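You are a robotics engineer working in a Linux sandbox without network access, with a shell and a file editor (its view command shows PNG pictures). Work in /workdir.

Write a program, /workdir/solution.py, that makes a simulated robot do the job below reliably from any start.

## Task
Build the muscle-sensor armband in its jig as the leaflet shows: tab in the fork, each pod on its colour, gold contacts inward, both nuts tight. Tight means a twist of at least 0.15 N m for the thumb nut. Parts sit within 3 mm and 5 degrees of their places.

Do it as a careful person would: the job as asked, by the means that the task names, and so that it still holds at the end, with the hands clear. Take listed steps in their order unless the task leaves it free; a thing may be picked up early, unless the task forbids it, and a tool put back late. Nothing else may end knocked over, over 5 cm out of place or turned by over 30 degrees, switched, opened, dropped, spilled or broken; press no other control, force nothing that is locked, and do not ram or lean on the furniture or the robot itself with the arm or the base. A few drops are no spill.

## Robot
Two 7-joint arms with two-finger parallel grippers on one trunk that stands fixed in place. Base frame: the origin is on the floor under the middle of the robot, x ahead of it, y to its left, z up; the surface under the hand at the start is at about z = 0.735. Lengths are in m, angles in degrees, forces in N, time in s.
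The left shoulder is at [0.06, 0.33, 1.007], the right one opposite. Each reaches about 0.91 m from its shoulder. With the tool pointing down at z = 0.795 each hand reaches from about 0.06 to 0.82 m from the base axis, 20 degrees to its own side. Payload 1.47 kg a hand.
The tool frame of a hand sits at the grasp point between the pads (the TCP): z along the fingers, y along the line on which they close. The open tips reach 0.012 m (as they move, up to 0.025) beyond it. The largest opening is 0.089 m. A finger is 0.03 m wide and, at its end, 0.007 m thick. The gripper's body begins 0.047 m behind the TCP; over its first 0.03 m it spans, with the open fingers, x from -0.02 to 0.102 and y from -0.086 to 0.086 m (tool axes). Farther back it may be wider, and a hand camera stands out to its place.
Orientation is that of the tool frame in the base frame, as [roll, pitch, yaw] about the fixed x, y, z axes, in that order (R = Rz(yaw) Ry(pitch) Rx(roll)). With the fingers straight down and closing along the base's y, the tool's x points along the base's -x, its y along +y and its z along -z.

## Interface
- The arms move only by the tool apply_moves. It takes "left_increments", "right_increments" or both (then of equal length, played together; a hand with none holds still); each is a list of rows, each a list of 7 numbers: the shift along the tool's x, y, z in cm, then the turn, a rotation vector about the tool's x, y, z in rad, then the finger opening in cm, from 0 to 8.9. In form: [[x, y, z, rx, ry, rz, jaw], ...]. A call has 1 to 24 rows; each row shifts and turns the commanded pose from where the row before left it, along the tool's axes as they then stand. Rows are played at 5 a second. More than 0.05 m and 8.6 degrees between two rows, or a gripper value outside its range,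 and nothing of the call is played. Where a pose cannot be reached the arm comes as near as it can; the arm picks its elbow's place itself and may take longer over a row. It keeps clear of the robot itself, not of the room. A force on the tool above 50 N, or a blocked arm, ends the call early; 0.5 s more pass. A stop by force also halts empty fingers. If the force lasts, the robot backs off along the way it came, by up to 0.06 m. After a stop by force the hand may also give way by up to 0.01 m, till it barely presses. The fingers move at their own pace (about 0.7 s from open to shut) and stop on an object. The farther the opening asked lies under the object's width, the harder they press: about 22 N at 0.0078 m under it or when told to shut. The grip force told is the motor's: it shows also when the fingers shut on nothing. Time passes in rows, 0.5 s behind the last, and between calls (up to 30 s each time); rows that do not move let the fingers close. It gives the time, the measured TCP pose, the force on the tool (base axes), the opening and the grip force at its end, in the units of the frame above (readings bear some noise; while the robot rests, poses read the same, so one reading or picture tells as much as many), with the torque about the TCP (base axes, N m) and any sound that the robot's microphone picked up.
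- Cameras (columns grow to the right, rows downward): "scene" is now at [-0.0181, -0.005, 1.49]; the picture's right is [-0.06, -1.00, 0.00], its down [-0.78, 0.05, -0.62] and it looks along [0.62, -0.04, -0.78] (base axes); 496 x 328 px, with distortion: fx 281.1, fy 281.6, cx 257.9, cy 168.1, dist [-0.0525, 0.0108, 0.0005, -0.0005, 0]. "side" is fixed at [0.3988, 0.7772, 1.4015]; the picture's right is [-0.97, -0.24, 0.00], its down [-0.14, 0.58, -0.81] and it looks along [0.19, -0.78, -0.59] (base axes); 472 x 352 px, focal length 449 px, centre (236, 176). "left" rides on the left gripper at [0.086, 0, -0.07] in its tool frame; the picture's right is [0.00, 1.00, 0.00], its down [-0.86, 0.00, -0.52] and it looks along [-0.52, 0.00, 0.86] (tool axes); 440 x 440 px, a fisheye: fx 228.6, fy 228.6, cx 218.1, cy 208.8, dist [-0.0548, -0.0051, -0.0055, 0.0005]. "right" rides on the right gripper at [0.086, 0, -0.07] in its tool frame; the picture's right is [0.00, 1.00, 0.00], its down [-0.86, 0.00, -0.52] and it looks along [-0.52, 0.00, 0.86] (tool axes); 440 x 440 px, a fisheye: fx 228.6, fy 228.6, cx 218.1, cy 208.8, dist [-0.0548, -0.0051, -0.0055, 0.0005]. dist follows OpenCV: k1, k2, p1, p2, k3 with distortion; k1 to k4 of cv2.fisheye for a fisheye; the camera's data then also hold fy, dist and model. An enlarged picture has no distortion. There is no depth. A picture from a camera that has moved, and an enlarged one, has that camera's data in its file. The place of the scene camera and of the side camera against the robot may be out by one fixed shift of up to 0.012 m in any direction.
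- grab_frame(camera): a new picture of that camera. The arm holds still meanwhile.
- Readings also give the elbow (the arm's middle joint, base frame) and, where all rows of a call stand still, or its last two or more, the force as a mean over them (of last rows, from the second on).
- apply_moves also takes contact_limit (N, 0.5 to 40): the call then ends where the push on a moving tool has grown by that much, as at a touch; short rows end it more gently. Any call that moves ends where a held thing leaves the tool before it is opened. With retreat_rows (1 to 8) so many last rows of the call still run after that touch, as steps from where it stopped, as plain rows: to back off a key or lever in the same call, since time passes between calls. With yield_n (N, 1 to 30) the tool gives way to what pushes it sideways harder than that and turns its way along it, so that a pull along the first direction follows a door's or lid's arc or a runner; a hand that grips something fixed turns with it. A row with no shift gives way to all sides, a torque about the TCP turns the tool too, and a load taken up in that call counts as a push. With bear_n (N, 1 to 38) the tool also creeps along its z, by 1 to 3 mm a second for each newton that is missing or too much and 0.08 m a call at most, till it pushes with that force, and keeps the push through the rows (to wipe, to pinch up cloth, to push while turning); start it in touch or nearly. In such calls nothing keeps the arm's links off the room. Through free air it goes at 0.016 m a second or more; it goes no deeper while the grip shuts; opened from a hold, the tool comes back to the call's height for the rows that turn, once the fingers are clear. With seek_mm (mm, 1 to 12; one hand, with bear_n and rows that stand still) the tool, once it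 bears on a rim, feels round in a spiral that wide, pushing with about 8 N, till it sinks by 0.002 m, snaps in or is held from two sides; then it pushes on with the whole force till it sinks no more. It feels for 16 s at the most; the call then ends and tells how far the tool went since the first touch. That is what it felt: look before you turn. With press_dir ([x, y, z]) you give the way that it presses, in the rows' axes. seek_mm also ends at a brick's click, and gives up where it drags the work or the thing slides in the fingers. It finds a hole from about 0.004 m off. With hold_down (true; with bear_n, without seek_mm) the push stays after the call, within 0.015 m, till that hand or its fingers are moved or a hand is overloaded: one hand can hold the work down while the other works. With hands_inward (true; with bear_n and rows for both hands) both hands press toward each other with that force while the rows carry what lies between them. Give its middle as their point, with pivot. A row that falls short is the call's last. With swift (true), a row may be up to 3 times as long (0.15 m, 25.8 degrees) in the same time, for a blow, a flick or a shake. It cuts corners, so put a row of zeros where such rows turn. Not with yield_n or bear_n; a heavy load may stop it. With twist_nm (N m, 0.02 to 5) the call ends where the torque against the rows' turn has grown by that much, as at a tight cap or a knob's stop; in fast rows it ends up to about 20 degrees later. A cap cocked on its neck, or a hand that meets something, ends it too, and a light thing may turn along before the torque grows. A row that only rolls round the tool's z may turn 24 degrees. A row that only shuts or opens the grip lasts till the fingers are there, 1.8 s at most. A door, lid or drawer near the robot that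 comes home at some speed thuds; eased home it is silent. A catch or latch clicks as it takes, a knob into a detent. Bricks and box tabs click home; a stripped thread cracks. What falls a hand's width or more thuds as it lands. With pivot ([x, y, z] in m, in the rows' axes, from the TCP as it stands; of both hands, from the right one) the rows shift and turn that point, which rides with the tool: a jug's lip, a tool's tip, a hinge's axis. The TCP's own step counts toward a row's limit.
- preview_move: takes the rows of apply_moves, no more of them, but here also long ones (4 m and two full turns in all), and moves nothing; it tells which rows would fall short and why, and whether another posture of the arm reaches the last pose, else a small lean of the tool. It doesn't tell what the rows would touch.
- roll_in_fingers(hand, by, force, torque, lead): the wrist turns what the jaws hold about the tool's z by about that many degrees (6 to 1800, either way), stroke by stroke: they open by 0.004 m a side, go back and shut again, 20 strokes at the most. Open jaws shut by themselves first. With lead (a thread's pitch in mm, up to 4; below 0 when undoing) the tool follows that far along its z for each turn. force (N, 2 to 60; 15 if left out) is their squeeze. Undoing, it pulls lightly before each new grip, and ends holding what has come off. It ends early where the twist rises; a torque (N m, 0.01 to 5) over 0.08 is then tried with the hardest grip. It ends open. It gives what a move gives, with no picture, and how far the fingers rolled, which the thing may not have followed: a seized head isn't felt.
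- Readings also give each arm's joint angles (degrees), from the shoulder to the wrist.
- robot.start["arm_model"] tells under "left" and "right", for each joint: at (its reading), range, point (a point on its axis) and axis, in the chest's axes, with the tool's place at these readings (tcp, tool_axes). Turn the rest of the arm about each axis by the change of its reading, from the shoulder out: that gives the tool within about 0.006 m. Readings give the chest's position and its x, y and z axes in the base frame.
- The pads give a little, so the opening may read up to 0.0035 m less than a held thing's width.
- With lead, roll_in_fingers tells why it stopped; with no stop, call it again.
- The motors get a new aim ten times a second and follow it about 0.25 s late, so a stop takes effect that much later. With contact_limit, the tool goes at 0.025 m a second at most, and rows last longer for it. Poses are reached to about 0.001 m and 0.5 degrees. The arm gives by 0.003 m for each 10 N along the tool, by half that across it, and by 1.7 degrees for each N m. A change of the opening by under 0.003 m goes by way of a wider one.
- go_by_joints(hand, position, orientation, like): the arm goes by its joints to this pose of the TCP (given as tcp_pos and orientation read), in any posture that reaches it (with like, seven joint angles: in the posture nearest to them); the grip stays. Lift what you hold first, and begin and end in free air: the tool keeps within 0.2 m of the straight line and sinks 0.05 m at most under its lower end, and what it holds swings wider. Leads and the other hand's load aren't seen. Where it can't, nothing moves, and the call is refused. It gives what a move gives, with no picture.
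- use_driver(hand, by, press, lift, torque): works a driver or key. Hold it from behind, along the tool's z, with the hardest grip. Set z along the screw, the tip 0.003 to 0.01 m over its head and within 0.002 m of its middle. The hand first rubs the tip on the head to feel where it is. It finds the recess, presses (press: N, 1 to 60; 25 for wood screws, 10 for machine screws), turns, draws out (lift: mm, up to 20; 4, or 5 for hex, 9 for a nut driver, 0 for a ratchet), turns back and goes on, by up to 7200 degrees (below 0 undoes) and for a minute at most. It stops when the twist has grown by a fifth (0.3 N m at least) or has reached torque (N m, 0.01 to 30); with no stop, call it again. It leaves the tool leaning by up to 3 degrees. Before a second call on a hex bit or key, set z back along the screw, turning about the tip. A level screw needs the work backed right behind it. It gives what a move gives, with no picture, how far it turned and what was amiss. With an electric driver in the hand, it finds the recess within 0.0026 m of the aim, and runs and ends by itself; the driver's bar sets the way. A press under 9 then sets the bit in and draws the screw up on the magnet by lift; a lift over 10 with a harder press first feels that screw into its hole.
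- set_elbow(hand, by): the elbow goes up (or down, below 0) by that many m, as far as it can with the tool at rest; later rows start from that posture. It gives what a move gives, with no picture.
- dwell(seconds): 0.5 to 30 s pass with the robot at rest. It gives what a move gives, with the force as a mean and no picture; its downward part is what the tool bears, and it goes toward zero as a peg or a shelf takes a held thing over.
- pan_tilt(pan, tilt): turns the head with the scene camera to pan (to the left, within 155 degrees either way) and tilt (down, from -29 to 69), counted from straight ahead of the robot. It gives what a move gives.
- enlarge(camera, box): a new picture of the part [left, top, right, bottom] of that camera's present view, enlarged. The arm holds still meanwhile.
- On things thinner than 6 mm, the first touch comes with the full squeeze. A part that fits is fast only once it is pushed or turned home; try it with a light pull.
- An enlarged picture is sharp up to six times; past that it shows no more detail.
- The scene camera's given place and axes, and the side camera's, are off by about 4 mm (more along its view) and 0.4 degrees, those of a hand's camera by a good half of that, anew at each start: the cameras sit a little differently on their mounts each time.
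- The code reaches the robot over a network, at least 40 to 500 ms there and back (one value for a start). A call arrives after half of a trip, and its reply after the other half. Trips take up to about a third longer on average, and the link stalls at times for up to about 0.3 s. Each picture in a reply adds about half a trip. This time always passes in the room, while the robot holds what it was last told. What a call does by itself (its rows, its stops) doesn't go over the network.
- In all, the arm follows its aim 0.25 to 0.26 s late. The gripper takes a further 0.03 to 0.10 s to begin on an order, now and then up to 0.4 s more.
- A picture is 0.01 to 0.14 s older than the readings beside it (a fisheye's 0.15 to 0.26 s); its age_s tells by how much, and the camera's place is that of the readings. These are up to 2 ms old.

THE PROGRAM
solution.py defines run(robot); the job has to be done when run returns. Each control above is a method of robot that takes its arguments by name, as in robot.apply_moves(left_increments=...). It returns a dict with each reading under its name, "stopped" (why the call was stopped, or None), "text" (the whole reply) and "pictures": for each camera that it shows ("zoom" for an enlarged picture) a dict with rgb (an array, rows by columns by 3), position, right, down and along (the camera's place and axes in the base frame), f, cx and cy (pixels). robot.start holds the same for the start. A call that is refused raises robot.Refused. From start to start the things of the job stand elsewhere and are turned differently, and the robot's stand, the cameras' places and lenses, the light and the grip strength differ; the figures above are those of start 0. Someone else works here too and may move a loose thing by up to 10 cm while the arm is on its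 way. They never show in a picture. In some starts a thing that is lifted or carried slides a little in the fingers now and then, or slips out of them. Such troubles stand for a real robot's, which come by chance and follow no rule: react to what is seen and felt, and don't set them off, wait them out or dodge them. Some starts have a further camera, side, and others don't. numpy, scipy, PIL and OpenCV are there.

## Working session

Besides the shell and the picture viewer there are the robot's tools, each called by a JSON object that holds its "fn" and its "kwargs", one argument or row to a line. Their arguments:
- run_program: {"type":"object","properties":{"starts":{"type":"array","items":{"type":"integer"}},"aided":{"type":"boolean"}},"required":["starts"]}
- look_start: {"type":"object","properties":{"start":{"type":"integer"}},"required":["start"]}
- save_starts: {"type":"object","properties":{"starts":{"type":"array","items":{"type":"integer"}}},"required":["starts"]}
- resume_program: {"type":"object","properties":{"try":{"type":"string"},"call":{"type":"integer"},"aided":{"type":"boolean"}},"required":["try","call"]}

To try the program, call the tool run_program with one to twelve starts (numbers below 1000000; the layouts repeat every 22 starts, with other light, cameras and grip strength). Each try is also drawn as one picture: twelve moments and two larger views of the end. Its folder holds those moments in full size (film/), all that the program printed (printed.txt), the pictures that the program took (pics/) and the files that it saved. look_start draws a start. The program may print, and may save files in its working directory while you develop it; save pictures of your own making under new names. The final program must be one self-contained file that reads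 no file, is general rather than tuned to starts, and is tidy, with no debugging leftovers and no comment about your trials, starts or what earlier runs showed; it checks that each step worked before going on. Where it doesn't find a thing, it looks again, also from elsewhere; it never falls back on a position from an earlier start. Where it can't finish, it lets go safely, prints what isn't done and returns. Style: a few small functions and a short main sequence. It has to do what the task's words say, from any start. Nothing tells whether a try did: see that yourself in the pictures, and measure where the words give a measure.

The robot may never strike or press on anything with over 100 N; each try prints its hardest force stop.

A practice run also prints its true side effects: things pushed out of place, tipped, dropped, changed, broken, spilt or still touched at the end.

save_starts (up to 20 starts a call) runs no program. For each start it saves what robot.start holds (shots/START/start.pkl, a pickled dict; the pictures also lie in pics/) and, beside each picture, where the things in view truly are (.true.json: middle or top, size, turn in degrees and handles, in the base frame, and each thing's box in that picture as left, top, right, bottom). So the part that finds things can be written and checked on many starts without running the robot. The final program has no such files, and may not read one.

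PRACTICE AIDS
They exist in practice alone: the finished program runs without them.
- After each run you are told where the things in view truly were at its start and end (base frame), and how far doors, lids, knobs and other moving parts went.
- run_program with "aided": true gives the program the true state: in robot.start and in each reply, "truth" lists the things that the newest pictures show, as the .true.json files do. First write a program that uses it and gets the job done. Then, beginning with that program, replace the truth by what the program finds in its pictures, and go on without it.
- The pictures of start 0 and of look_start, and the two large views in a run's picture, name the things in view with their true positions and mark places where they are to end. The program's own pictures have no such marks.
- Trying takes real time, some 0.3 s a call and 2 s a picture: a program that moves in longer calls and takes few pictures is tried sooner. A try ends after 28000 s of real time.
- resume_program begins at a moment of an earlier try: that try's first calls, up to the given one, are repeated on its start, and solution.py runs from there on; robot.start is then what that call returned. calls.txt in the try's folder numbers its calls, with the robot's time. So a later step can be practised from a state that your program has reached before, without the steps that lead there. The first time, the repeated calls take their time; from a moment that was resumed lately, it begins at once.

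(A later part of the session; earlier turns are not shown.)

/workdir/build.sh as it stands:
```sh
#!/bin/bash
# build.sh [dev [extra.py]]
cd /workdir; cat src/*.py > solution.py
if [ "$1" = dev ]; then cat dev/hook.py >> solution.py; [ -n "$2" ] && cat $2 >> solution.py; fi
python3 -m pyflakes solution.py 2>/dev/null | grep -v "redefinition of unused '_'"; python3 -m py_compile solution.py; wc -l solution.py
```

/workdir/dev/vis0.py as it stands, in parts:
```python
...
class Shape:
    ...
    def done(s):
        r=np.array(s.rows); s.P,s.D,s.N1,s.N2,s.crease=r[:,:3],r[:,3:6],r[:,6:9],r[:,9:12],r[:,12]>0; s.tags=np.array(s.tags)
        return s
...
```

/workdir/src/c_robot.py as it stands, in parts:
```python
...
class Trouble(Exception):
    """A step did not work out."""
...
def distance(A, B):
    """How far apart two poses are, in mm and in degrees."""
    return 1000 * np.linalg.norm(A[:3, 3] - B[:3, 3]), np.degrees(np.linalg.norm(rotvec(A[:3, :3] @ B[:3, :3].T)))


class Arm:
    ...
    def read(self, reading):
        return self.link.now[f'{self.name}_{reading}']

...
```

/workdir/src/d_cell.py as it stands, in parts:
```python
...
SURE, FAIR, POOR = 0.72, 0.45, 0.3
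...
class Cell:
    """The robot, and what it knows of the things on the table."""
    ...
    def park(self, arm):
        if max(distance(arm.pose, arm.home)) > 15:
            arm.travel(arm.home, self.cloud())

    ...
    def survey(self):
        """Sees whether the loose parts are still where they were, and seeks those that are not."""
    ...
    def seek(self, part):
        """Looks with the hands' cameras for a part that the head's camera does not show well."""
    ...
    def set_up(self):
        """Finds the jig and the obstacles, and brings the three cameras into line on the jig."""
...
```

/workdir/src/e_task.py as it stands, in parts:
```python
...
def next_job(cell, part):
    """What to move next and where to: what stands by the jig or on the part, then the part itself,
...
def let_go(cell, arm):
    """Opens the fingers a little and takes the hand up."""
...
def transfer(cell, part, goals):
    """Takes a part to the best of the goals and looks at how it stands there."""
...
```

```bash
cd /workdir && cat src/c_robot.py src/d_cell.py
```

```text
# ---------------------------------------------------------------- the robot

class Trouble(Exception):
    """A step did not work out."""


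class Link:
    """Calls the robot's controls and keeps its newest readings."""

    def __init__(self, robot):
        self.robot, self.now = robot, dict(robot.start)

    def __call__(self, control, **arguments):
        try:
            reply = getattr(self.robot, control)(**arguments)
        except self.robot.Refused as refusal:
            raise Trouble(f'{control} was refused: {refusal}')
        self.now.update(reply)
        return reply


class Camera:
    def __init__(self, link, name):
        self.link, self.name, self.mount = link, name, np.eye(4)
        self.lens = link.robot.start['pictures'][name]

    def look(self, told, points, hands=(), tiles=(1, 1)):
        """An enlarged view of the points, from the pose that the camera is told to have."""
        lens, tiles = self.lens, np.array(tiles)
        K = np.array([[lens['f'], 0, lens['cx']], [0, lens['fy'], lens['cy']], [0, 0, 1]])
        model, size = cv2.fisheye if lens['model'] == 'fisheye' else cv2, np.array(lens['rgb'].shape[1::-1])
        ahead = np.maximum(carry(inv(told @ self.mount), points), [-9, -9, 0.02])
        ahead = np.clip(ahead / ahead[:, 2:], -1, 1)
        uv = model.projectPoints(ahead[:, None], np.zeros(3), np.zeros(3), K, lens['dist'])[0][:, 0]
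        low, high = np.clip([uv.min(0), uv.max(0)], 0.05 * size, 0.95 * size)
        pitch = (high - low) / (tiles + 0.15)
        half = size * np.clip((1.15 * pitch / size).max(), 1 / 6, 0.9) / 2
        middles = [np.clip(low + (np.add(k, 0.575)) * pitch, half, size - 1 - half) for k in np.ndindex(*tiles)]
        boxes = [np.r_[m - half, m + half].round().astype(int).tolist() for m in middles]
        pictures = [self.link('enlarge', camera=self.name, box=box)['pictures']['zoom'] for box in boxes]
        return stitch(self, pictures, hands)


def hand_boxes(gap):
    """The gripper as boxes in the tool frame, each with its x, y and z range: fingers first, camera last."""
    g, boxes = gap * 500, []
    for a, b, *z in ((0, 7, 13, 25), (0, 14, -15, 13), (-4, 18, -25, -15), (-4, 33, -35, -25), (-4, 55, -47, -35)):
        boxes += [(-15.5, 15.5, g + a, g + b, *z), (-15.5, 15.5, -g - b, -g - a, *z)]
    boxes += [(-22, 32, -65, 65, -78, -47), (-60, 60, -65, 65, -300, -78), (32, 102, -25, 25, -110, -52)]
    return np.reshape(boxes, (-1, 3, 2)) / 1000


def clearance(boxes, T, cloud):
    """How far boxes at the pose T stay from a cloud of points, up to 2 cm; below 0 they overlap."""
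    points = carry(inv(T), cloud)
    points = points[((points > boxes[..., 0].min(0) - 0.02) & (points < boxes[..., 1].max(0) + 0.02)).all(1)]
    return (np.abs(points[:, None] - boxes.mean(2)) - np.diff(boxes)[..., 0] / 2).max(2).min(initial=0.02)


def lowest(boxes, T):
    return T[2, 3] + (boxes * T[2, :3, None]).min(2).sum(1).min()


def raised(T, height):
    return pose(height * Z) @ T


def distance(A, B):
    """How far apart two poses are, in mm and in degrees."""
    return 1000 * np.linalg.norm(A[:3, 3] - B[:3, 3]), np.degrees(np.linalg.norm(rotvec(A[:3, :3] @ B[:3, :3].T)))


class Arm:
    def __init__(self, link, name):
        self.link, self.name, self.side = link, name, 1 if name == 'left' else -1
        model, chest = link.now['arm_model'][name], pose(link.now['chest position'], np.array(link.now['chest axes']).T)
        self.at, self.limits = np.radians(model['at']), np.radians(model['range'])
        self.points, self.axes = carry(chest, np.array(model['point'])), unit(np.array(model['axis']) @ chest[:3, :3].T)
        self.tool, self.shoulder = chest @ pose(model['tcp'], np.array(model['tool_axes']).T), self.points[0]
        self.camera, self.aim, self.jaw, self.load = Camera(link, name), self.pose, 0.089, None
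        self.eye = inv(self.pose) @ picture_pose(self.camera.lens)
        self.home = pose([0.27, 0.06 + 0.39 * self.side, 1.02], about(X, 180))

    def read(self, reading):
        return self.link.now[f'{self.name}_{reading}']

    @property
    def pose(self):
        return pose(self.read('tcp_pos'), Rotation.from_euler('xyz', self.read('orientation'), degrees=True).as_matrix())

    def look(self, points):
        """An enlarged view of the points, taken once the arm has settled."""
        self.link('dwell', seconds=1)
        return self.camera.look(self.pose @ self.eye, points, self.solids())

    def solids(self):
        """The fingers and the gripper's body, which may hide things from a camera."""
        normals = np.r_[-np.eye(3), np.eye(3)]
        boxes = hand_boxes(self.read('finger_gap'))[:-2]
        return placed([np.c_[normals, np.r_[-box[:, 0], box[:, 1]]] for box in boxes], self.pose)

    def forward(self, q):
        """The tool's pose at these joint angles, and how each joint moves it."""
        T, points, axes = np.eye(4), [], []
        for axis, point, change in zip(self.axes, self.points, q - self.at):
            points.append(carry(T, point))
            axes.append(T[:3, :3] @ axis)
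            T = T @ turned(np.eye(4), turn(axis * change), point)
        T = T @ self.tool
        return T, np.c_[np.cross(axes, T[:3, 3] - np.array(points)), 0.3 * np.array(axes)].T

    def spare(self, T):
        """How much farther the arm could stretch at this pose of the tool."""
        wrist = carry(inv(T), self.shoulder) + 0.247 * Z
        return 0.646 - np.hypot(np.hypot(*wrist[:2]) - 0.076, wrist[2])

    def within_reach(self, T):
        while self.spare(T) < 0 and np.linalg.norm((T[:3, 3] - self.shoulder)[:2]) > 0.3:
            T = pose(unit(self.shoulder - T[:3, 3]) * [0.002, 0.002, 0]) @ T
        return T

    def posture(self, T):
        """Joint angles for a pose, with the elbow up and no joint near its end, or None."""
        out = T[:3, 3] - 0.2 * T[:3, 2] - self.shoulder
        q, free = np.r_[-self.side * np.arctan2(out[1], out[0]), np.radians([25, 0, 95, 0, 60, 0])], [0, 1, 3, 4, 5, 6]
        R = self.forward(q)[0][:3, :3].T @ T[:3, :3]
        q[6] = -self.side * np.arctan2(R[1, 0] - R[0, 1], R[0, 0] + R[1, 1])
        for _ in range(40):
            now, J = self.forward(q)
            J, miss = J[:, free], np.r_[(T - now)[:3, 3], 0.3 * rotvec(T[:3, :3] @ now[:3, :3].T)]
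            if np.linalg.norm(miss) < 5e-4:
                q = (q + np.pi) % (2 * np.pi) - np.pi
                return q if np.all(np.abs(q - self.limits.mean(1)) < np.diff(self.limits)[:, 0] / 2 - 0.1) else None
            step = J.T @ np.linalg.solve(J @ J.T + (1e-6 + 0.02 * miss @ miss) * np.eye(6), miss)
            q[free] += step * min(1, 0.5 / np.abs(step).max())
        return None

    def move(self, *path, step=0.045, **options):
        """Moves the tool straight from pose to pose. Tells whether it got there."""
        rows, start = [], self.aim
        for T in path:
            change = inv(self.aim) @ T
            shift, spin, self.aim = change[:3, 3], rotvec(change[:3, :3]), T
            n = int(max(np.linalg.norm(shift) / step, np.linalg.norm(spin) / 0.14)) + 1
            rows += [np.r_[turn(-spin * k / n) @ shift * 100 / n, spin / n, self.jaw * 100].tolist() for k in range(n)]
        stopped = any(self.link('apply_moves', **{f'{self.name}_increments': rows[k:k + 24]}, **options)['stopped']
                      for k in range(0, len(rows), 24))
        if stopped and 'contact_limit' in options:
            way = unit((self.aim - start)[:3, 3])
            self.aim = pose(way * (way @ (self.pose - self.aim)[:3, 3])) @ self.aim
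        astray = max(distance(self.pose, self.aim)) > 3.5
        if astray:
            self.aim = self.pose
        return not (stopped or astray)

    def set_jaw(self, opening):
        self.jaw = float(np.clip(opening, 0, 0.089))
        self.move(self.aim)

    def holds_something(self):
        return self.read('finger_gap') > self.jaw + 0.003

    def jump(self, T):
        """Goes to a pose by the joints, which keeps the elbow upright."""
        q = self.posture(T)
        if q is None:
            raise Trouble(f'the {self.name} arm has no posture for its next pose')
        reply = self.link('go_by_joints', hand=self.name, position=T[:3, 3].tolist(), like=np.degrees(q).tolist(),
                          orientation=Rotation.from_matrix(T[:3, :3]).as_euler('xyz', degrees=True).tolist())
        self.aim = self.pose if reply['stopped'] else T
        if reply['stopped']:
            raise Trouble(f'the {self.name} arm was stopped on its way')

    def sweep(self, A, B):
        """The poses that the tool passes as it goes by the joints from one pose to another."""
        q0, q1 = self.posture(A), self.posture(B)
        if q0 is not None and q1 is not None:
            count = int(max(distance(A, B)[0] / 25, np.abs(q1 - q0).max() / 0.12)) + 2
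            return [self.forward(q)[0] for q in np.linspace(q0, q1, count)]

    def travel(self, T, cloud, load=()):
        """Goes through the air to a pose. It sets out and arrives as much higher and farther back as
        keeps hand and load clear of the cloud."""
        start, boxes = self.aim, np.array([*hand_boxes(max(self.jaw, self.read('finger_gap'))), *load])
        room = min(0.012, clearance(boxes, start, cloud), clearance(boxes, T, cloud)) - 0.003
        low, best = min(lowest(boxes, start), lowest(boxes, T)) - 0.005, (-np.inf, start, T)
        detours = [pose([-back, 0, up]) for back, up in ((0, 0), (0, 0.02), (0.03, 0.02), (0.07, 0.04), (0.13, 0.06))]
        for i, k in sorted(np.ndindex(5, 5), key=sum):
            A, B = self.within_reach(detours[i] @ start), self.within_reach(detours[k] @ T)
            margin = min((min(clearance(boxes, P, cloud) - room, lowest(boxes, P) - low)
                          for P in self.sweep(A, B) or ()), default=-np.inf)
            best = max(best, (margin, A, B), key=lambda way: way[0])
            if margin > 0:
                break
        for go, P in ((self.move, best[1]), (self.jump, best[2]), (self.move, T)):
            if max(distance(self.aim, P)) > 0.3 and go(P) is False:
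                raise Trouble(f'the {self.name} arm was stopped on its way')


# ---------------------------------------------------------------- the parts and where they are

UPRIGHT = [np.eye(3)]
LYING = [about(X, 90) @ about(Z, a) for a in (0, 90, 180, 270)]
# How far a fit may move a pose: level (m), upward (m), tilt and turn (degrees).
ON_FLOOR, FREE, IN_HAND = (0.02, 1e-4, 0.01, 10), (0.01, 0.003, 2, 10), (0.002, 0.002, 2, 2)
SURE, FAIR, POOR = 0.72, 0.45, 0.3
Grip = namedtuple('Grip', 'pose width cost')
Goal = namedtuple('Goal', 'pose cost entry lean seat')


def pod_grips():
    """Across the pod's thickness or width, from above or aslant, with more or less of the pads on it."""
    holds = (11, 0), (11, 4), (11, -4), (4, 0), (0, 7), (0, -7)
    for yaw, tilt, (depth, aside) in itertools.product(range(0, 360, 90), range(-105, 106, 15), holds):
        R = about(Z, yaw) @ DOWN @ about(Y, tilt)
        yield Grip(pose(([0, -0.9, 36] + R @ [aside, 0, depth - 25]) / 1000, R),
                   0.026 if yaw % 180 else 0.0168, abs(aside) / 3 + (11 - depth) / 6)


def rim_grips(radius, width, yaws, tips):
    """Across a ring's band or a nut, the finger tips so high over its underside."""
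    for yaw, flip, tilt in itertools.product(yaws, (90, 270), range(-30, 31, 15)):
        R = about(Z, yaw + flip) @ DOWN @ about(Y, tilt)
        T = pose(about(Z, yaw) @ X * radius - R @ [-0.008 * np.sign(R[2, 0].round(3)), 0, 0.025], R)
        yield Grip(raised(T, tips - lowest(hand_boxes(width), T)), width, abs(tilt) / 5)


class Thing:
    """A shape with its pose as far as known, and the grade of the picture that gave it."""

    def __init__(self, name, shape, grips=(), seats=(), entry=0, lean=1, yaws=(0,), rests=UPRIGHT, screwed=False):
        self.name, self.shape, self.grips, self.seats, self.screwed = name, shape, list(grips), seats, screwed
        self.entry, self.lean, self.yaws, self.rests, self.small = entry, lean, yaws, rests, shape.radius < 0.04
        self.pose, self.grade, self.done, self.last_at, self.not_at = None, 0, False, [], []

    @property
    def middle(self):
        return carry(self.pose, self.shape.middle)

    @property
    def cloud(self):
        return carry(self.pose, self.shape.cloud)

    def surroundings(self, margin):
        return (self.cloud[::9, None] + margin * np.r_[np.eye(3), -np.eye(3)]).reshape(-1, 3)

    def sits_at(self, T):
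        axes = [2] if self.screwed else [0, 2]
        return np.linalg.norm(self.middle - carry(T, self.shape.middle)) < 0.0025 and \
            all(angle(self.pose[:3, k], T[:3, k]) < 0.15 / self.shape.radius for k in axes)

    def lose(self):
        self.last_at = [] if self.pose is None else [self.middle]
        self.pose, self.grade, self.done = None, 0, False


def armband():
    """The parts in the leaflet's order. Their seats are given from the pod ring's place."""
    def seat(a, z, yaw):
        return pose(about(Z, a) @ X * PITCH_CIRCLE / 1000 + z * Z, about(Z, yaw))
    band_grips = list(rim_grips(0.053, 0.0185, SLOTS.values(), 0.0025))
    return [
        Thing('pod ring', pod_ring_shape(), band_grips, [np.eye(4)], 0.014, yaws=range(0, 360, 6)),
        *(Thing(f'{colour} pod', pod_shape(colour), pod_grips(), [seat(a, 0.0007, a - 90)], 0.013, 9,
                range(0, 360, 15), UPRIGHT + LYING) for colour, a in SLOTS.items()),
        Thing('top ring', top_ring_shape(), band_grips, [pose(0.0465 * Z, about(Z, a)) for a in (0, 180)], 0.023,
              yaws=range(0, 180, 6)),
        *(Thing(f'{which} nut', nut_shape(), rim_grips(0, 0.0218, range(0, 180, 30), 0.004),
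                [seat(a, 0.0565, yaw) for yaw in range(0, 360, 30)], 0.013, screwed=True)
          for which, a in (('first', 0), ('second', 180)))]


class Cell:
    """The robot, and what it knows of the things on the table."""

    def __init__(self, robot):
        self.link = Link(robot)
        self.arms, self.head = [Arm(self.link, name) for name in ('left', 'right')], Camera(self.link, 'scene')
        self.jig, self.leaflet, self.parts = Thing('jig', jig_shape()), Thing('leaflet', leaflet_shape()), armband()
        self.ring, self.floor, self.head_pose, self.overview = self.parts[0], TABLE, None, None
        self.wall = self.clutter = np.zeros((0, 3))

    def known(self, but=None):
        return [t for t in (self.jig, self.leaflet, *self.parts) if t.pose is not None and t is not but]

    def cloud(self, but=None):
        return np.concatenate([self.wall, *(t.cloud for t in self.known(but))])

    def blockers(self, but=None):
        return [s for t in self.known(but) for s in placed(t.shape.solids, t.pose)]

    def park(self, arm):
        if max(distance(arm.pose, arm.home)) > 15:
            arm.travel(arm.home, self.cloud())

    def go(self, arm, T):
        """Takes an empty hand to a pose, the other one out of its way."""
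        self.park(self.arms[arm is self.arms[0]])
        arm.travel(T, self.cloud())

    def look_over_table(self):
        for arm in self.arms:
            self.park(arm)
        corners = np.array([[0.33, 0.6, TABLE], [0.33, -0.5, TABLE], [1, 0.1, TABLE + 0.05]])
        self.overview = self.head.look(self.head_pose, corners, [s for arm in self.arms for s in arm.solids()], (3, 2))
        return self.overview

    def poses_to_look_from(self, arm, point, range_):
        """Poses of a hand, all round a point, from which its camera looks at that point."""
        cloud, out = np.r_[self.cloud(), self.clutter], unit(np.cross(point - arm.shoulder, Z))
        for lean, yaw in itertools.product((0, 15, 30, 45), range(0, 360, 30)):
            R = about(out, lean) @ about(Z, yaw) @ DOWN
            T = pose(point - R @ carry(arm.eye, range_ * Z), R)
            if arm.spare(T) > 0.01 and lowest(hand_boxes(0.089), T) > self.floor + 0.095 \
                    and clearance(hand_boxes(0.089), T, cloud) > 0.019 and arm.posture(T) is not None:
                yield T

    def tour(self, arm, point, count):
        """Takes a hand to so many poses, as unlike as can be, from which it looks at a point."""
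        poses, used = list(self.poses_to_look_from(arm, point, 0.26)), []
        for _ in range(min(count, len(poses))):
            used.append(max(poses, key=lambda T: min((distance(T, U)[1] for U in used), default=0)
                            - angle(T[:3, 2], -Z) / 3))
            self.go(arm, used[-1])
            yield

    def nearest_arm(self, point):
        return min(self.arms, key=lambda arm: np.linalg.norm(arm.shoulder - point))

    def two_views(self, arm, points):
        """Views of the points from a little to the left and to the right of where a hand is."""
        here, views = arm.aim, []
        for side in (-0.04, 0.04):
            T = arm.within_reach(here @ pose(side * Y))
            arm.move(T if clearance(hand_boxes(arm.jaw), T, self.cloud()) > 0.005 else here, step=0.02)
            views.append(arm.look(points))
        return views

    def rest_poses(self, part, place):
        """How a part may rest at a place: on the table, on the jig's plate or on what is built there."""
        x, y, _ = carry(inv(self.jig.pose), place)
        heights = [PLATE * (max(abs(x), abs(y + 0.01)) < 0.087)]
        if self.ring.done and np.hypot(x, y) < 0.06 + part.shape.radius and part.shape.colour in ('teal', 'white'):
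            heights.append(0.062)
        return [T for h in heights for T in resting(part.shape, place, self.floor + h, part.rests, part.yaws)]

    def may_be_at(self, part, place):
        taken = [t.middle for t in self.known(part) if t.grade > SURE and t.small and part.small]
        return np.linalg.norm((place - self.nearest_arm(place).shoulder)[:2]) < 0.92 and \
            all(np.linalg.norm(place - p) > 0.014 for p in taken + part.not_at)

    def search(self, view, part):
        """Looks all over a view for a part and keeps the best place for it."""
        eye, blockers = view.pose[:3, 3], self.blockers(part)
        fixtures = [s for t in (self.jig, self.leaflet) for s in placed(t.shape.solids, t.pose)]
        places = (p for p in likely_places(view, part.shape)
                  if self.may_be_at(part, p) and not hidden(p[None] + PLATE * Z, eye, [*blockers, *view.hands])[0])
        for place in itertools.chain(part.last_at, places):
            guesses = self.rest_poses(part, place)
            if view.holds(view.project(carry(guesses[0], part.shape.middle))):
                T, _, grade = locate([view], part.shape, guesses, 0.03, ON_FLOOR, blockers, 3)
                middle = carry(T, part.shape.middle)
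                if grade > max(part.grade, 0.2) and self.may_be_at(part, middle) \
                        and not hidden(middle[None], eye, fixtures)[0]:
                    part.pose, part.grade = T, grade
            if part.grade > SURE:
                break

    def survey(self):
        """Sees whether the loose parts are still where they were, and seeks those that are not."""
        view = self.look_over_table()
        loose = sorted((p for p in self.parts if not p.done), key=lambda p: (p.small, p.shape.colour == 'white'))
        for part in loose:
            if part.pose is not None and \
                    locate([view], part.shape, [part.pose], 0.003, ON_FLOOR, self.blockers(part))[2] < 0.35:
                part.lose()
        for part in loose:
            if part.pose is None:
                self.search(view, part)

    def seek(self, part):
        """Looks with the hands' cameras for a part that the head's camera does not show well."""
        around = [self.jig.middle + [x, y, 0] for x in (0.08, -0.2) for y in (0.25, -0.25)]
        for point in (*part.last_at, self.jig.middle, *around):
            arm, point = self.nearest_arm(point), np.r_[point[:2], self.floor + 0.02]
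            for _ in self.tour(arm, point, 2 * (part.grade < FAIR)):
                self.search(arm.look(point + disc(0.16, 0)), part)
        if part.pose is None:
            part.not_at = []
            raise Trouble(f'the {part.name} is not to be found')

    def inspect(self, arm, part):
        """Finds the exact pose of a part that a hand is above."""
        views, shape, blockers = self.two_views(arm, part.surroundings(0.014)), part.shape, self.blockers(part)
        T, _, grade = locate(views, shape, [part.pose, *self.rest_poses(part, part.middle)], 0.02, FREE, blockers, 5)
        for _ in range(3):
            if grade < 0.55:
                guesses = [turned(T, turn(0.005 / shape.radius * np.array(tip)), carry(T, shape.middle))
                           for tip in itertools.product((0, -1, 1, -2, 2), (0, -1, 1, -2, 2), (0, -1, 1))]
                T, _, grade = locate(views, shape, guesses, 0.015, FREE, blockers)
        if grade < 0.4:
            part.not_at.append(part.middle)
            part.lose()
            raise Trouble(f'the {part.name} is not where it seemed to be')
        part.pose, part.grade, part.last_at, part.not_at = T, 1, [], []

    def find_jig(self):
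        """The jig's pose as the head's camera shows it, and that pose brought to the table's height."""
        view, shape = self.look_over_table(), self.jig.shape
        for place in itertools.islice(likely_places(view, shape), 4):
            guesses = [pose([*place[:2], TABLE + h], about(Z, a)) for h in (-0.016, 0, 0.016) for a in range(-110, -69, 2)]
            seen, _, grade = locate([view], shape, guesses, 0.06, (0.02, 0.02, 0.4, 5), tries=2)
            if grade > FAIR:
                eye, ray = view.pose[:3, 3], (seen - view.pose)[:3, 3]
                yaw = np.degrees(np.arctan2(seen[1, 0], seen[0, 0]))
                return seen, pose(eye + ray * (TABLE - eye[2]) / ray[2], about(Z, yaw))
        raise Trouble('the jig is not to be seen')

    def find_obstacles(self):
        """Finds the leaflet, the wall at the table's right edge, and other bulky things on the table."""
        behind = self.jig.pose @ pose(0.16 * Y)
        view = self.head.look(self.head_pose, carry(behind, 1.3 * self.leaflet.shape.cloud - 0.05 * Y))
        guesses = [behind @ pose(R=about(Z, a)) for a in range(-10, 11, 2)]
        found = locate([view], self.leaflet.shape, guesses, 0.08, (0.02, 1e-4, 0.2, 5), tries=2)[0]
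        self.leaflet.pose, view = found @ pose(-0.004 * Y), self.overview
        grid, table = table_map(view, 'table')
        edge = grid[np.argmax((table[:, 25:125] > 0.5).mean(1) > 0.3), 0, 1]
        self.wall = np.mgrid[0.2:1:0.02, edge:edge + 0.01, TABLE:TABLE + 0.4:0.02].reshape(3, -1).T
        covered = hidden(grid.reshape(-1, 3), view.pose[:3, 3], [*self.blockers(), *view.hands]).reshape(table.shape)
        other = np.uint8((table < 0.5) & view.holds(view.project(grid)) & ~covered)
        bulky = grid[::3, ::3][cv2.morphologyEx(other, cv2.MORPH_OPEN, np.ones((12, 12)))[::3, ::3] > 0]
        self.clutter = np.concatenate([bulky + height * Z for height in (0.02, 0.05, 0.08, 0.11, 0.14)])

    def calibrate(self, arm, count, slack):
        """Fits the jig's pose and the mount of a hand's camera to views from several sides."""
        jig, views, blockers = self.jig, [], self.blockers(self.jig)
        for _ in self.tour(arm, jig.middle, count):
            views += self.two_views(arm, carry(jig.pose, rect(210, 210, 8, y=-10) / 1000))
        if not views:
            raise Trouble(f'the {arm.name} camera cannot get to the jig')
        seen = [locate([view], jig.shape, [jig.pose], 0.03, (0.02, 0.01, 0.3, 2), blockers)[0] for view in views]
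        shift = np.median(seen - jig.pose, 0)[:3, 3] * [1, 1, 0] * (slack[0] > 0.001)
        jig.pose = fit(views, jig.shape, pose(shift) @ jig.pose, slack, blockers, (0.002, 0.1),
                       (6, 5, 4, 3, 2, 1.5, 1, 0.8, 0.5, 0.5))
        if np.mean([judge(view, jig.shape, jig.pose, blockers)[1] for view in views]) < 0.4:
            raise Trouble(f'the {arm.name} camera does not show the jig as it should')

    def set_up(self):
        """Finds the jig and the obstacles, and brings the three cameras into line on the jig."""
        for arm in self.arms:
            arm.jump(arm.home)
        self.link('pan_tilt', pan=6, tilt=49)
        self.head_pose = picture_pose(self.link('grab_frame', camera='scene')['pictures']['scene'])
        seen, self.jig.pose = self.find_jig()
        self.head.mount = inv(self.head_pose) @ self.jig.pose @ inv(seen) @ self.head_pose
        self.find_obstacles()
        near, leaflet = self.nearest_arm(self.jig.middle), inv(self.jig.pose) @ self.leaflet.pose
        self.calibrate(near, 3, (0.02, 0.0002, 0.005, 2))
        self.leaflet.pose, self.floor = self.jig.pose @ leaflet, self.jig.pose[2, 3]
        self.head.mount = inv(self.head_pose) @ self.jig.pose @ inv(seen) @ self.head_pose
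        self.calibrate(self.arms[near is self.arms[0]], 2, (1e-5, 1e-5, 0.001, 0.001))
```

```bash
cd /workdir && cat src/e_task.py dev/hook.py
```

```text
# ---------------------------------------------------------------- planning

def effort(cell, arm, T, gap, cloud, floor, lean, pivot, bound):
    """What a pose of the hand costs, and that pose leaned outward as far as the arm's reach needs."""
    axis, boxes = unit(np.cross(T[:3, 3] - arm.shoulder, Z)), hand_boxes(gap)
    for degrees in range(lean + 1):
        P = turned(T, about(axis, degrees), pivot)
        if min(arm.spare(P), arm.spare(raised(P, 0.06))) > 0:
            tilt, (mm, turning) = angle(P[:3, 2], -Z), distance(arm.aim, P)
            cost = tilt / 8 + degrees + mm / 300 + turning / 150
            room = clearance(boxes, P, cloud) if cost < bound and tilt < 65 and lowest(boxes, P) > floor + 0.001 else 0
            if room > 0.0003:
                cost += 0.006 / (room + 0.0005) + 100 * (0.02 - clearance(boxes, P, cell.clutter))
                q = arm.posture(P) if cost < bound else None
                if q is not None:
                    return cost + max(0, abs(q[6]) - 2.4) * 10, P
            break
    return np.inf, None


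def best_goal(cell, arm, part, grip, goals, bound=np.inf):
    """The cheapest goal for a part held in this grip: its cost, the goal and the hand's pose there."""
    best, cloud = (bound, None, None), cell.cloud(part)
    askew = part.screwed and (angle(grip.pose[:3, 2], -Z) > 4 or np.linalg.norm(grip.pose[:2, 3]) > 0.003)
    for goal in goals:
        if goal.cost < best[0] and not (askew and goal.seat):
            cost, T = effort(cell, arm, goal.pose @ grip.pose, grip.width + 0.005, cloud, cell.floor, goal.lean,
                             goal.pose[:3, 3], best[0] - goal.cost)
            if goal.cost + cost < best[0]:
                best = goal.cost + cost, goal, T
    return best


def plan(cell, part, goals):
    """The arm, the grip and the hand's pose that take the part to one of the goals most easily."""
    cloud, floor, best = cell.cloud(), part.cloud[:, 2].min(), (np.inf, None)
    cheapest = min(goal.cost for goal in goals)
    grips = sorted(part.grips, key=lambda grip: grip.cost + angle((part.pose @ grip.pose)[:3, 2], -Z) / 8)
    for grip, arm in itertools.product(grips, cell.arms):
        cost, T = effort(cell, arm, part.pose @ grip.pose, grip.width + 0.011, cloud, floor, 4, part.middle,
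                         best[0] - grip.cost - cheapest)
        if T is not None:
            rest, goal, _ = best_goal(cell, arm, part, grip, goals, best[0] - cost - grip.cost)
            if goal is not None:
                best = grip.cost + cost + rest, (arm, grip, T)
    return best[1]


def seat_goals(cell, part):
    base = cell.ring.pose if cell.ring.done else raised(cell.jig.pose, PLATE)
    return [Goal(base @ seat, 0, part.entry, part.lean, True) for seat in part.seats]


def spare_place(cell, part):
    """A free patch of the table, away from its edge and within reach of both hands."""
    grid, table = table_map(cell.overview, 'table')
    free = np.uint8(cv2.blur(table, (3, 3)) > 0.5)
    u, v = np.round((cell.cloud(part)[:, :2] - grid[0, 0, :2]) / 0.004).astype(int).T
    free[v.clip(0, len(free) - 1), u.clip(0, free.shape[1] - 1)] = free[:, 0] = 0
    room = cv2.distanceTransform(free, cv2.DIST_L2, 5) * 0.004 - part.shape.radius
    room = np.minimum(room, np.linalg.norm(grid - cell.jig.middle, axis=2) - 0.1 - part.shape.radius)
    off = np.linalg.norm((grid[..., :2] - [0.5, cell.jig.middle[1] / 2]) * [1.5, 0.5], axis=2)
    return grid.reshape(-1, 3)[(6 * np.minimum(room, 0.04) - off).argmax()]


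def spare_goals(cell, part):
    """Poses on the spare place: upright if that can be, else with the top toward the robot."""
    return [Goal(T, 50 if T[2, 2] > 0.9 else 100 + angle(T[:3, 2], -X) / 5, 0.006, 0, False)
            for T in resting(part.shape, spare_place(cell, part), cell.floor, part.rests, range(0, 360, 45))]


def gap_between(a, b):
    return cKDTree(a[:, :2]).query(b[::3, :2])[0].min()


def next_job(cell, part):
    """What to move next and where to: what stands by the jig or on the part, then the part itself,
    then what keeps the hands from these."""
    base = carry(cell.jig.pose, np.r_[disc(20, 0), disc(65, 0, sides=40), rect(16, 17, 0, y=-72.5)] / 1000)
    others = [p for p in cell.parts if p is not part and not p.done and p.pose is not None]
    first = [p for p in others if gap_between(base, p.cloud) < 0.025 and not (p.screwed and part.screwed)
             or gap_between(part.cloud, p.cloud) < 0.003 and p.small and p.middle[2] > part.pose[2, 3] + 0.004]
    wanted = [*sorted(first, key=lambda p: p.middle[0]), part]
    for mover in wanted + [p for p in others if any(gap_between(w.cloud, p.cloud) < 0.05 for w in wanted)]:
        goals = seat_goals(cell, part) * (mover is part) + spare_goals(cell, mover)
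        if plan(cell, mover, goals):
            return mover, goals
    for _ in cell.tour(cell.nearest_arm(part.middle), part.middle, 1):
        cell.inspect(cell.nearest_arm(part.middle), part)
    raise Trouble(f'no grip on the {part.name} is free')


# ---------------------------------------------------------------- handling

def hover(cell, arm, T, boxes):
    """The pose above this one in which the boxes pass over everything on the table."""
    return arm.within_reach(raised(T, max(0, cell.floor + 0.087 - lowest(boxes, T))))


def approach(cell, part, goals):
    """Takes a hand to above the part, ready to grip it."""
    way = plan(cell, part, goals)
    if way is None:
        raise Trouble(f'no grip on the {part.name} is free')
    arm, grip, T = way
    cell.go(arm, hover(cell, arm, T @ pose(-0.07 * Z), hand_boxes(grip.width)))
    arm.jaw = grip.width + 0.011
    return way


def pick(cell, part, goals):
    """Grips the part. Returns the arm and its grip."""
    arm, grip, T = approach(cell, part, goals)
    arm.move(arm.within_reach(T @ pose(-0.05 * Z)), step=0.01)
    if not arm.move(T, step=0.004, contact_limit=5):
        raise Trouble(f'the hand met something on its way to the {part.name}')
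    arm.set_jaw(grip.width - 0.009)
    arm.load = part, inv(arm.pose) @ part.pose
    check_hold(arm, part, grip)
    return arm, grip._replace(pose=inv(part.pose) @ arm.pose)


def load_box(part, hand):
    points = carry(inv(hand), part.shape.cloud)
    return np.array([np.c_[points.min(0), points.max(0)]])


def check_hold(arm, part, grip):
    if not -0.004 < arm.read('finger_gap') - grip.width < 0.003:
        raise Trouble(f'the {part.name} is not in the fingers')


def measure(cell, arm, part, grip):
    """The grip as the hand's camera shows it, for the part may have slid in the fingers."""
    check_hold(arm, part, grip)
    tool = arm.pose
    part.pose = tool @ inv(grip.pose)
    views, blockers = [arm.look(part.surroundings(0.008))], cell.blockers(part)
    T, merit, grade = locate(views, part.shape, [part.pose], 0.004, IN_HAND, blockers)
    guesses = [pose(slid * tool[:3, 2]) @ turned(part.pose, about(tool[:3, 1], a), carry(tool, 0.018 * Z))
               for a in range(-30, 31, 5) for slid in (0, 0.006)]
    other = locate(views, part.shape, guesses, 0.008, IN_HAND, blockers)
    if other[1] > merit + 0.1 * abs(merit):
        T, merit, grade = other
    if grade < POOR:
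        raise Trouble(f'the {part.name} has moved too far in the fingers')
    part.pose = T
    return grip._replace(pose=inv(T) @ tool)


def bring(cell, arm, part, grip, goals):
    """Carries the part to above the best goal that it can reach. Returns that goal, the hand's
    pose in it and the grip."""
    lifted = raised(arm.aim, 0.015)
    arm.move(lifted, hover(cell, arm, lifted, load_box(part, grip.pose)), step=0.015)
    check_hold(arm, part, grip)
    for trip in range(5):
        _, goal, T = best_goal(cell, arm, part, grip, goals)
        if goal is None:
            raise Trouble(f'the {part.name} cannot be set down as it is held')
        above = hover(cell, arm, T, load_box(part, grip.pose))
        if trip and max(distance(arm.aim, above)) < 15:
            arm.move(above)
            return goal, T, grip
        arm.travel(above, cell.cloud(part), load_box(part, grip.pose))
        grip = measure(cell, arm, part, grip)
    raise Trouble(f'the {part.name} does not get to its place')


def lower(arm, T, entry):
    """Goes down to a pose or to a touch before it. Tells how far the hand stayed above."""
    if arm.move(raised(T, entry), step=0.004, contact_limit=4):
        arm.move(raised(T, -0.002), step=0.001, contact_limit=4)
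    return (arm.pose - T)[2, 3]


def let_go(cell, arm):
    """Opens the fingers a little and takes the hand up."""
    if arm.load:
        arm.load = None
        arm.set_jaw(arm.read('finger_gap') + 0.005)
    back = arm.within_reach(arm.aim @ pose(-0.04 * Z))
    arm.move(back, hover(cell, arm, back @ pose(-0.03 * Z), hand_boxes(arm.jaw)), step=0.015)


def recover(cell, arm):
    """After trouble: puts down what the hand still holds, on a free patch, and takes the hand up."""
    if arm.load:
        part, held = arm.load
        if arm.holds_something():
            boxes = np.array([*hand_boxes(arm.jaw), *load_box(part, inv(held))])
            T = pose(spare_place(cell, part) - arm.aim[:3, :3] @ held[:3, 3], arm.aim[:3, :3])
            arm.move(hover(cell, arm, arm.aim, boxes), step=0.015)
            arm.travel(hover(cell, arm, T, boxes), cell.cloud(part), boxes[-1:])
            arm.move(raised(arm.aim, cell.floor - lowest(boxes[:-1], arm.aim)), step=0.002, contact_limit=3)
        part.pose = arm.pose @ held
        part.lose()
    if max(distance(arm.pose, arm.home)) > 15:
        let_go(cell, arm)


def tighten(arm, T):
    for _ in range(8):
        reply = arm.link('roll_in_fingers', hand=arm.name, by=1800, force=15, torque=0.25, lead=0.8)
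        if reply['stopped']:
            break
    arm.jaw, arm.aim = arm.read('finger_gap'), arm.pose


def is_seated(part, goals):
    return any(goal.seat and part.sits_at(goal.pose) for goal in goals) and not part.screwed


def transfer(cell, part, goals):
    """Takes a part to the best of the goals and looks at how it stands there."""
    cell.inspect(approach(cell, part, goals)[0], part)
    if is_seated(part, goals):
        part.done = True
        return
    arm, grip = pick(cell, part, goals)
    for shift in (0, 0, 0.0015, -0.0015):
        goal, T, grip = bring(cell, arm, part, grip, goals)
        screw = part.screwed and goal.seat
        left = lower(arm, T @ pose(shift * X), goal.entry)
        check_hold(arm, part, grip)
        if left < (0.0085 if screw else 0.005):
            break
    if screw:
        tighten(arm, T)
    let_go(cell, arm)
    part.pose = goal.pose
    cell.inspect(arm, part)
    part.done = goal.seat and part.sits_at(goal.pose)


def assemble(cell, part):
    for _ in range(10):
        try:
            cell.survey()
            if part.grade < FAIR:
                cell.seek(part)
            transfer(cell, *next_job(cell, part))
        except Trouble as trouble:
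            print(f'Trying again: {trouble}.')
            for arm in cell.arms:
                recover(cell, arm)
        if part.done:
            return
    raise Trouble(f'the {part.name} does not go into its place')


def run(robot):
    cell = Cell(robot)
    try:
        cell.set_up()
        for part in cell.parts:
            assemble(cell, part)
        print('The armband is built.')
    except Trouble as trouble:
        print(f'Gave up: {trouble}. Not done:', ', '.join(p.name for p in cell.parts if not p.done))
    for arm in cell.arms:
        cell.park(arm)


# ================================================================ DEV HOOK (not in the final file)
import time as _time, pickle as _pickle, sys as _sys, traceback as _tb
np.set_printoptions(suppress=True, precision=1, linewidth=220)
_log = open('log.txt', 'w'); _S = dict(n=0, link=None, t0=_time.time(), truth=[])
def LOG(*a):
    t = _S['link'].now['time_s'] if _S['link'] else 0
    print('%6.1f' % t, *a, file=_log, flush=True)
def fmt(T):
    if T is None: return 'None'
    return '(%.1f %.1f %.1f|yaw %.1f tilt %.1f)' % (*(T[:3, 3] * 1000), np.degrees(np.arctan2(T[1, 0], T[0, 0])), min(angle(T[:3, 2], Z), angle(T[:3, 2], -Z)))
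def diff(A, B):
    return 'd%s r%s' % ((A - B)[:3, 3] * 1000, np.degrees(rotvec(A[:3, :3] @ B[:3, :3].T)))
def wrap(owner, name):
    def deco(new):
        old = getattr(owner, name) if owner else globals()[name]
        def f(*a, **k): return new(old, *a, **k)
        setattr(owner, name, f) if owner else globals().__setitem__(name, f)
    return deco
def overlay(view, items, tag): return save(picture(view, items, 1), tag)
def picture(view, items, scale):
    im = cv2.resize((255 * (np.clip(view.rgb, 0, 255) / 255.) ** 0.8).astype('u1'), None, fx=scale, fy=scale, interpolation=cv2.INTER_CUBIC)
    for it in items:
        (_, uv, _, _), _ = view.outline(*it)
        for u in np.round((uv + 0.5) * scale - 0.5).astype(int): im[u[1]:u[1] + 2, u[0]:u[0] + 2] = (255, 0, 255)
    return im
def save(im, tag):
    _S['n'] += 1
    cv2.imwrite('o%03d_%s.jpg' % (_S['n'], tag.replace(' ', '')), im[..., ::-1], [1, 88])
    return 'o%03d' % _S['n']
@wrap(Link, '__call__')
def _(old, self, control, **k):
    _S['link'] = self; _S['calls'] = _S.get('calls', 0) + 1
    r = old(self, control, **k)
    if r.get('truth'): _S['truth'] = r['truth']
    if control in ('roll_in_fingers',) or r['stopped']:
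        LOG('   call', _S['calls'], control, {a: b for a, b in k.items() if 'incr' not in a}, 'stopped:', r['stopped'], '|', ' / '.join(l for l in r['text'].split('\n') if not l.startswith(('left_', 'right_', 'chest', 'head', 'time'))))
    return r
@wrap(Arm, 'move')
def _(old, self, *path, **k):
    r = old(self, *path, **k)
    LOG('     move', _S['calls'], self.name, len(path), k, fmt(self.pose), diff(self.pose, path[-1]), 'F', self.read('force'), 'gap %.1f' % (self.read('finger_gap') * 1000), self.read('grasp_force'), 'ey %.2f q3 %.0f q7 %.0f' % (self.read('elbow')[1], self.read('joint angles')[2], self.read('joint angles')[6]), '' if r else 'STOP')
    return r
@wrap(Arm, 'jump')
def _(old, self, T):
    old(self, T); LOG('     jump', _S['calls'], self.name, fmt(T), diff(self.pose, T), 'elbow', self.read('elbow'))
@wrap(None, 'locate')
def _(old, views, shape, guesses, radius, slack, blockers=(), tries=4):
    r = old(views, shape, guesses, radius, slack, blockers, tries)
    _S['last'] = views, shape, r, blockers, guesses
    _S.setdefault('all', []).append((r, guesses)); del _S['all'][:-5]
    return r
def keep(tag, T=None):
    views, shape, (T1, merit, grade), blockers, guesses = _S['last']
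    T = T1 if T is None else T
    ims = [picture(v, [(shape, T, blockers)], 1) for v in views]
    h = max(i.shape[0] for i in ims)
    name = save(np.hstack([np.pad(i, ((0, h - i.shape[0]), (0, 0), (0, 0))) for i in ims]), tag)
    if KEEP: _pickle.dump(dict(views=[dict(told=v.told, f=v.f, centre=v.centre, hands=v.hands, rgb=np.clip(v.rgb, 0, 255).astype('u1')) for v in views], mount=views[0].camera.mount, T=T, blockers=blockers, guesses=_S['all'][0][1], tag=tag, colour=shape.colour), open(name + '.pkl', 'wb'))
    return '%s %s %s' % (name, ' '.join('g%.2f m%.0f' % (r[2], r[1]) for r, _ in _S['all']), fmt(T))
@wrap(Cell, 'inspect')
def _(old, self, arm, part):
    before = part.pose; _S['all'] = []
    try: old(self, arm, part)
    finally: LOG('  inspect', part.name, keep('inspect_' + part.name), diff(_S['last'][2][0], before))
@wrap(None, 'measure')
def _(old, cell, arm, part, grip):
    _S['last'] = None; _S['all'] = []
    try:
        r = old(cell, arm, part, grip)
    finally:
        if _S['last']: LOG('  measure', part.name, keep('held_' + part.name, part.pose), 'in tool', diff(inv(arm.pose) @ part.pose, inv(grip.pose)))
    return r
def dump(cell):
    things = [cell.jig, cell.leaflet, *cell.parts]
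    start = {k: v for k, v in cell.link.robot.start.items() if k != 'truth'} if 'start' not in _S else _S['start']
    start = dict(start, pictures={k: dict(p, rgb=np.zeros(p['rgb'].shape[:2], bool)) for k, p in start['pictures'].items()})
    _pickle.dump(dict(calls=_S['calls'], start=start, now={k: v for k, v in cell.link.now.items() if k != 'pictures'}, things=[(t.pose, t.grade, t.done, t.last_at, t.not_at) for t in things],
        arms=[(a.aim, a.jaw, a.camera.mount) for a in cell.arms], rest=(cell.head.mount, cell.head_pose, cell.floor, cell.wall, cell.clutter)), open('state_%04d.pkl' % _S['calls'], 'wb'))
def restore(robot, path):
    d = _pickle.load(open(path, 'rb')); _S['calls'] = d['calls']; _S['start'] = d['start']
    class R: start = d['start']
    cell = Cell(R); cell.link.robot = robot; cell.link.now.update(d['now']); _S['link'] = cell.link
    for t, v in zip([cell.jig, cell.leaflet, *cell.parts], d['things']): t.pose, t.grade, t.done, t.last_at, t.not_at = v
    for a, v in zip(cell.arms, d['arms']): a.aim, a.jaw, a.camera.mount = v
    cell.head.mount, cell.head_pose, cell.floor, cell.wall, cell.clutter = d['rest']
    return cell
@wrap(Cell, 'survey')
def _(old, self):
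    dump(self); LOG('state', _S['calls'])
    before = {p.name: p.pose for p in self.parts}; t = _time.time()
    old(self)
    LOG('survey', overlay(self.overview, [(t.shape, t.pose) for t in self.known()], 'survey'), 'real %.0f' % (_time.time() - t), 'total %.0f' % (_time.time() - _S['t0']))
    for p in self.parts:
        if p.pose is not before[p.name] or p.pose is None: LOG('  found', p.name, '%.2f' % p.grade, fmt(p.pose))
@wrap(Cell, 'calibrate')
def _(old, self, arm, *a):
    views = []; look = arm.look
    arm.look = lambda *b: views.append(look(*b)) or views[-1]
    try: old(self, arm, *a)
    finally:
        del arm.look
        m = arm.camera.mount
        LOG('calibrate', arm.name, fmt(self.jig.pose), 'mount', m[:3, 3] * 1000, np.degrees(rotvec(m[:3, :3])).round(2).tolist(), [(overlay(v, [(self.jig.shape, self.jig.pose)], 'cal'), '%.2f' % judge(v, self.jig.shape, self.jig.pose)[1]) for v in views], 'leaflet', fmt(self.leaflet.pose))
        if KEEP: _pickle.dump([dict(told=v.told, f=v.f, centre=v.centre, rgb=v.rgb.astype('u1'), mount=m, J=self.jig.pose) for v in views], open('cal_%s.pkl' % arm.name, 'wb'))
@wrap(None, 'plan')
def _(old, cell, part, goals):
    t = _time.time(); r = old(cell, part, goals)
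    LOG('  plan', part.name, r and (r[0].name, fmt(r[1].pose), r[1].width, fmt(r[2])), 'real %.1f' % (_time.time() - t))
    return r
@wrap(None, 'lower')
def _(old, *a):
    r = old(*a); LOG('  lower: left %.1f' % (r * 1000)); return r
@wrap(None, 'transfer')
def _(old, cell, part, goals):
    LOG('TRANSFER', part.name, 'seat' if goals[0].seat else 'aside', fmt(part.pose))
    try: old(cell, part, goals)
    except Trouble as e:
        LOG('TROUBLE', e); raise
    LOG('RESULT', part.name, 'done' if part.done else 'not seated', fmt(part.pose))
@wrap(None, 'run')
def _(old, robot):
    try: old(robot)
    except Exception: LOG(_tb.format_exc()); raise
    LOG('END real %.0f' % (_time.time() - _S['t0']))
@wrap(Cell, 'seek')
def _(old, self, part):
    LOG('SEEK', part.name, part.grade, fmt(part.pose), part.last_at)
    try: old(self, part)
    finally: LOG('  sought', '%.2f' % part.grade, fmt(part.pose))
KEEP = True
```

```bash
cd /workdir && python3 - <<'EOF'
p='src/e_task.py'; s=open(p).read()
old=s[s.index('def assemble(cell, part):'):]
new='''def clear_hands(cell):
    """Empties both hands and takes them out of the way, as far as that can be done."""
    for arm, step in itertools.product(cell.arms, (recover, let_go)):
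        try:
            if arm.load or max(distance(arm.pose, arm.home)) > 15:
                step(cell, arm)
                cell.park(arm)
        except Trouble as trouble:
            print(f'While clearing the hands: {trouble}.')


def assemble(cell, part):
    for _ in range(10):
        try:
            cell.survey()
            if part.grade < FAIR:
                cell.seek(part)
            transfer(cell, *next_job(cell, part))
        except Trouble as trouble:
            print(f'Trying again: {trouble}.')
            clear_hands(cell)
        if part.done:
            return
    raise Trouble(f'the {part.name} does not go into its place')


def run(robot):
    cell = Cell(robot)
    try:
        cell.set_up()
        for part in cell.parts:
            assemble(cell, part)
        print('The armband is built.')
    except Trouble as trouble:
        print(f'Gave up: {trouble}. Not done:', ', '.join(p.name for p in cell.parts if not p.done))
    clear_hands(cell)
'''
s=s.replace(old,new)
s=s.replace('''    if max(distance(arm.pose, arm.home)) > 15:
        let_go(cell, arm)
''','''    let_go(cell, arm)
''')
open(p,'w').write(s)
EOF
./build.sh dev; ls runs; nproc; free -g
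```

```text
1338 solution.py
002_start0
003_start0
004_start0
005_start0
006_start0
006_start1
006_start10
006_start2
006_start3
006_start4
006_start5
006_start6
006_start7
006_start8
006_start9
007_start0
008_start0
009_start1
009_start2
009_start3
009_start4
010_start1
011_start1
011_start2
011_start3
011_start4
012_start1
012_start4
2
               total        used        free      shared  buff/cache   available
Mem:               3           0           3           0           0           3
Swap:              0           0           0
```

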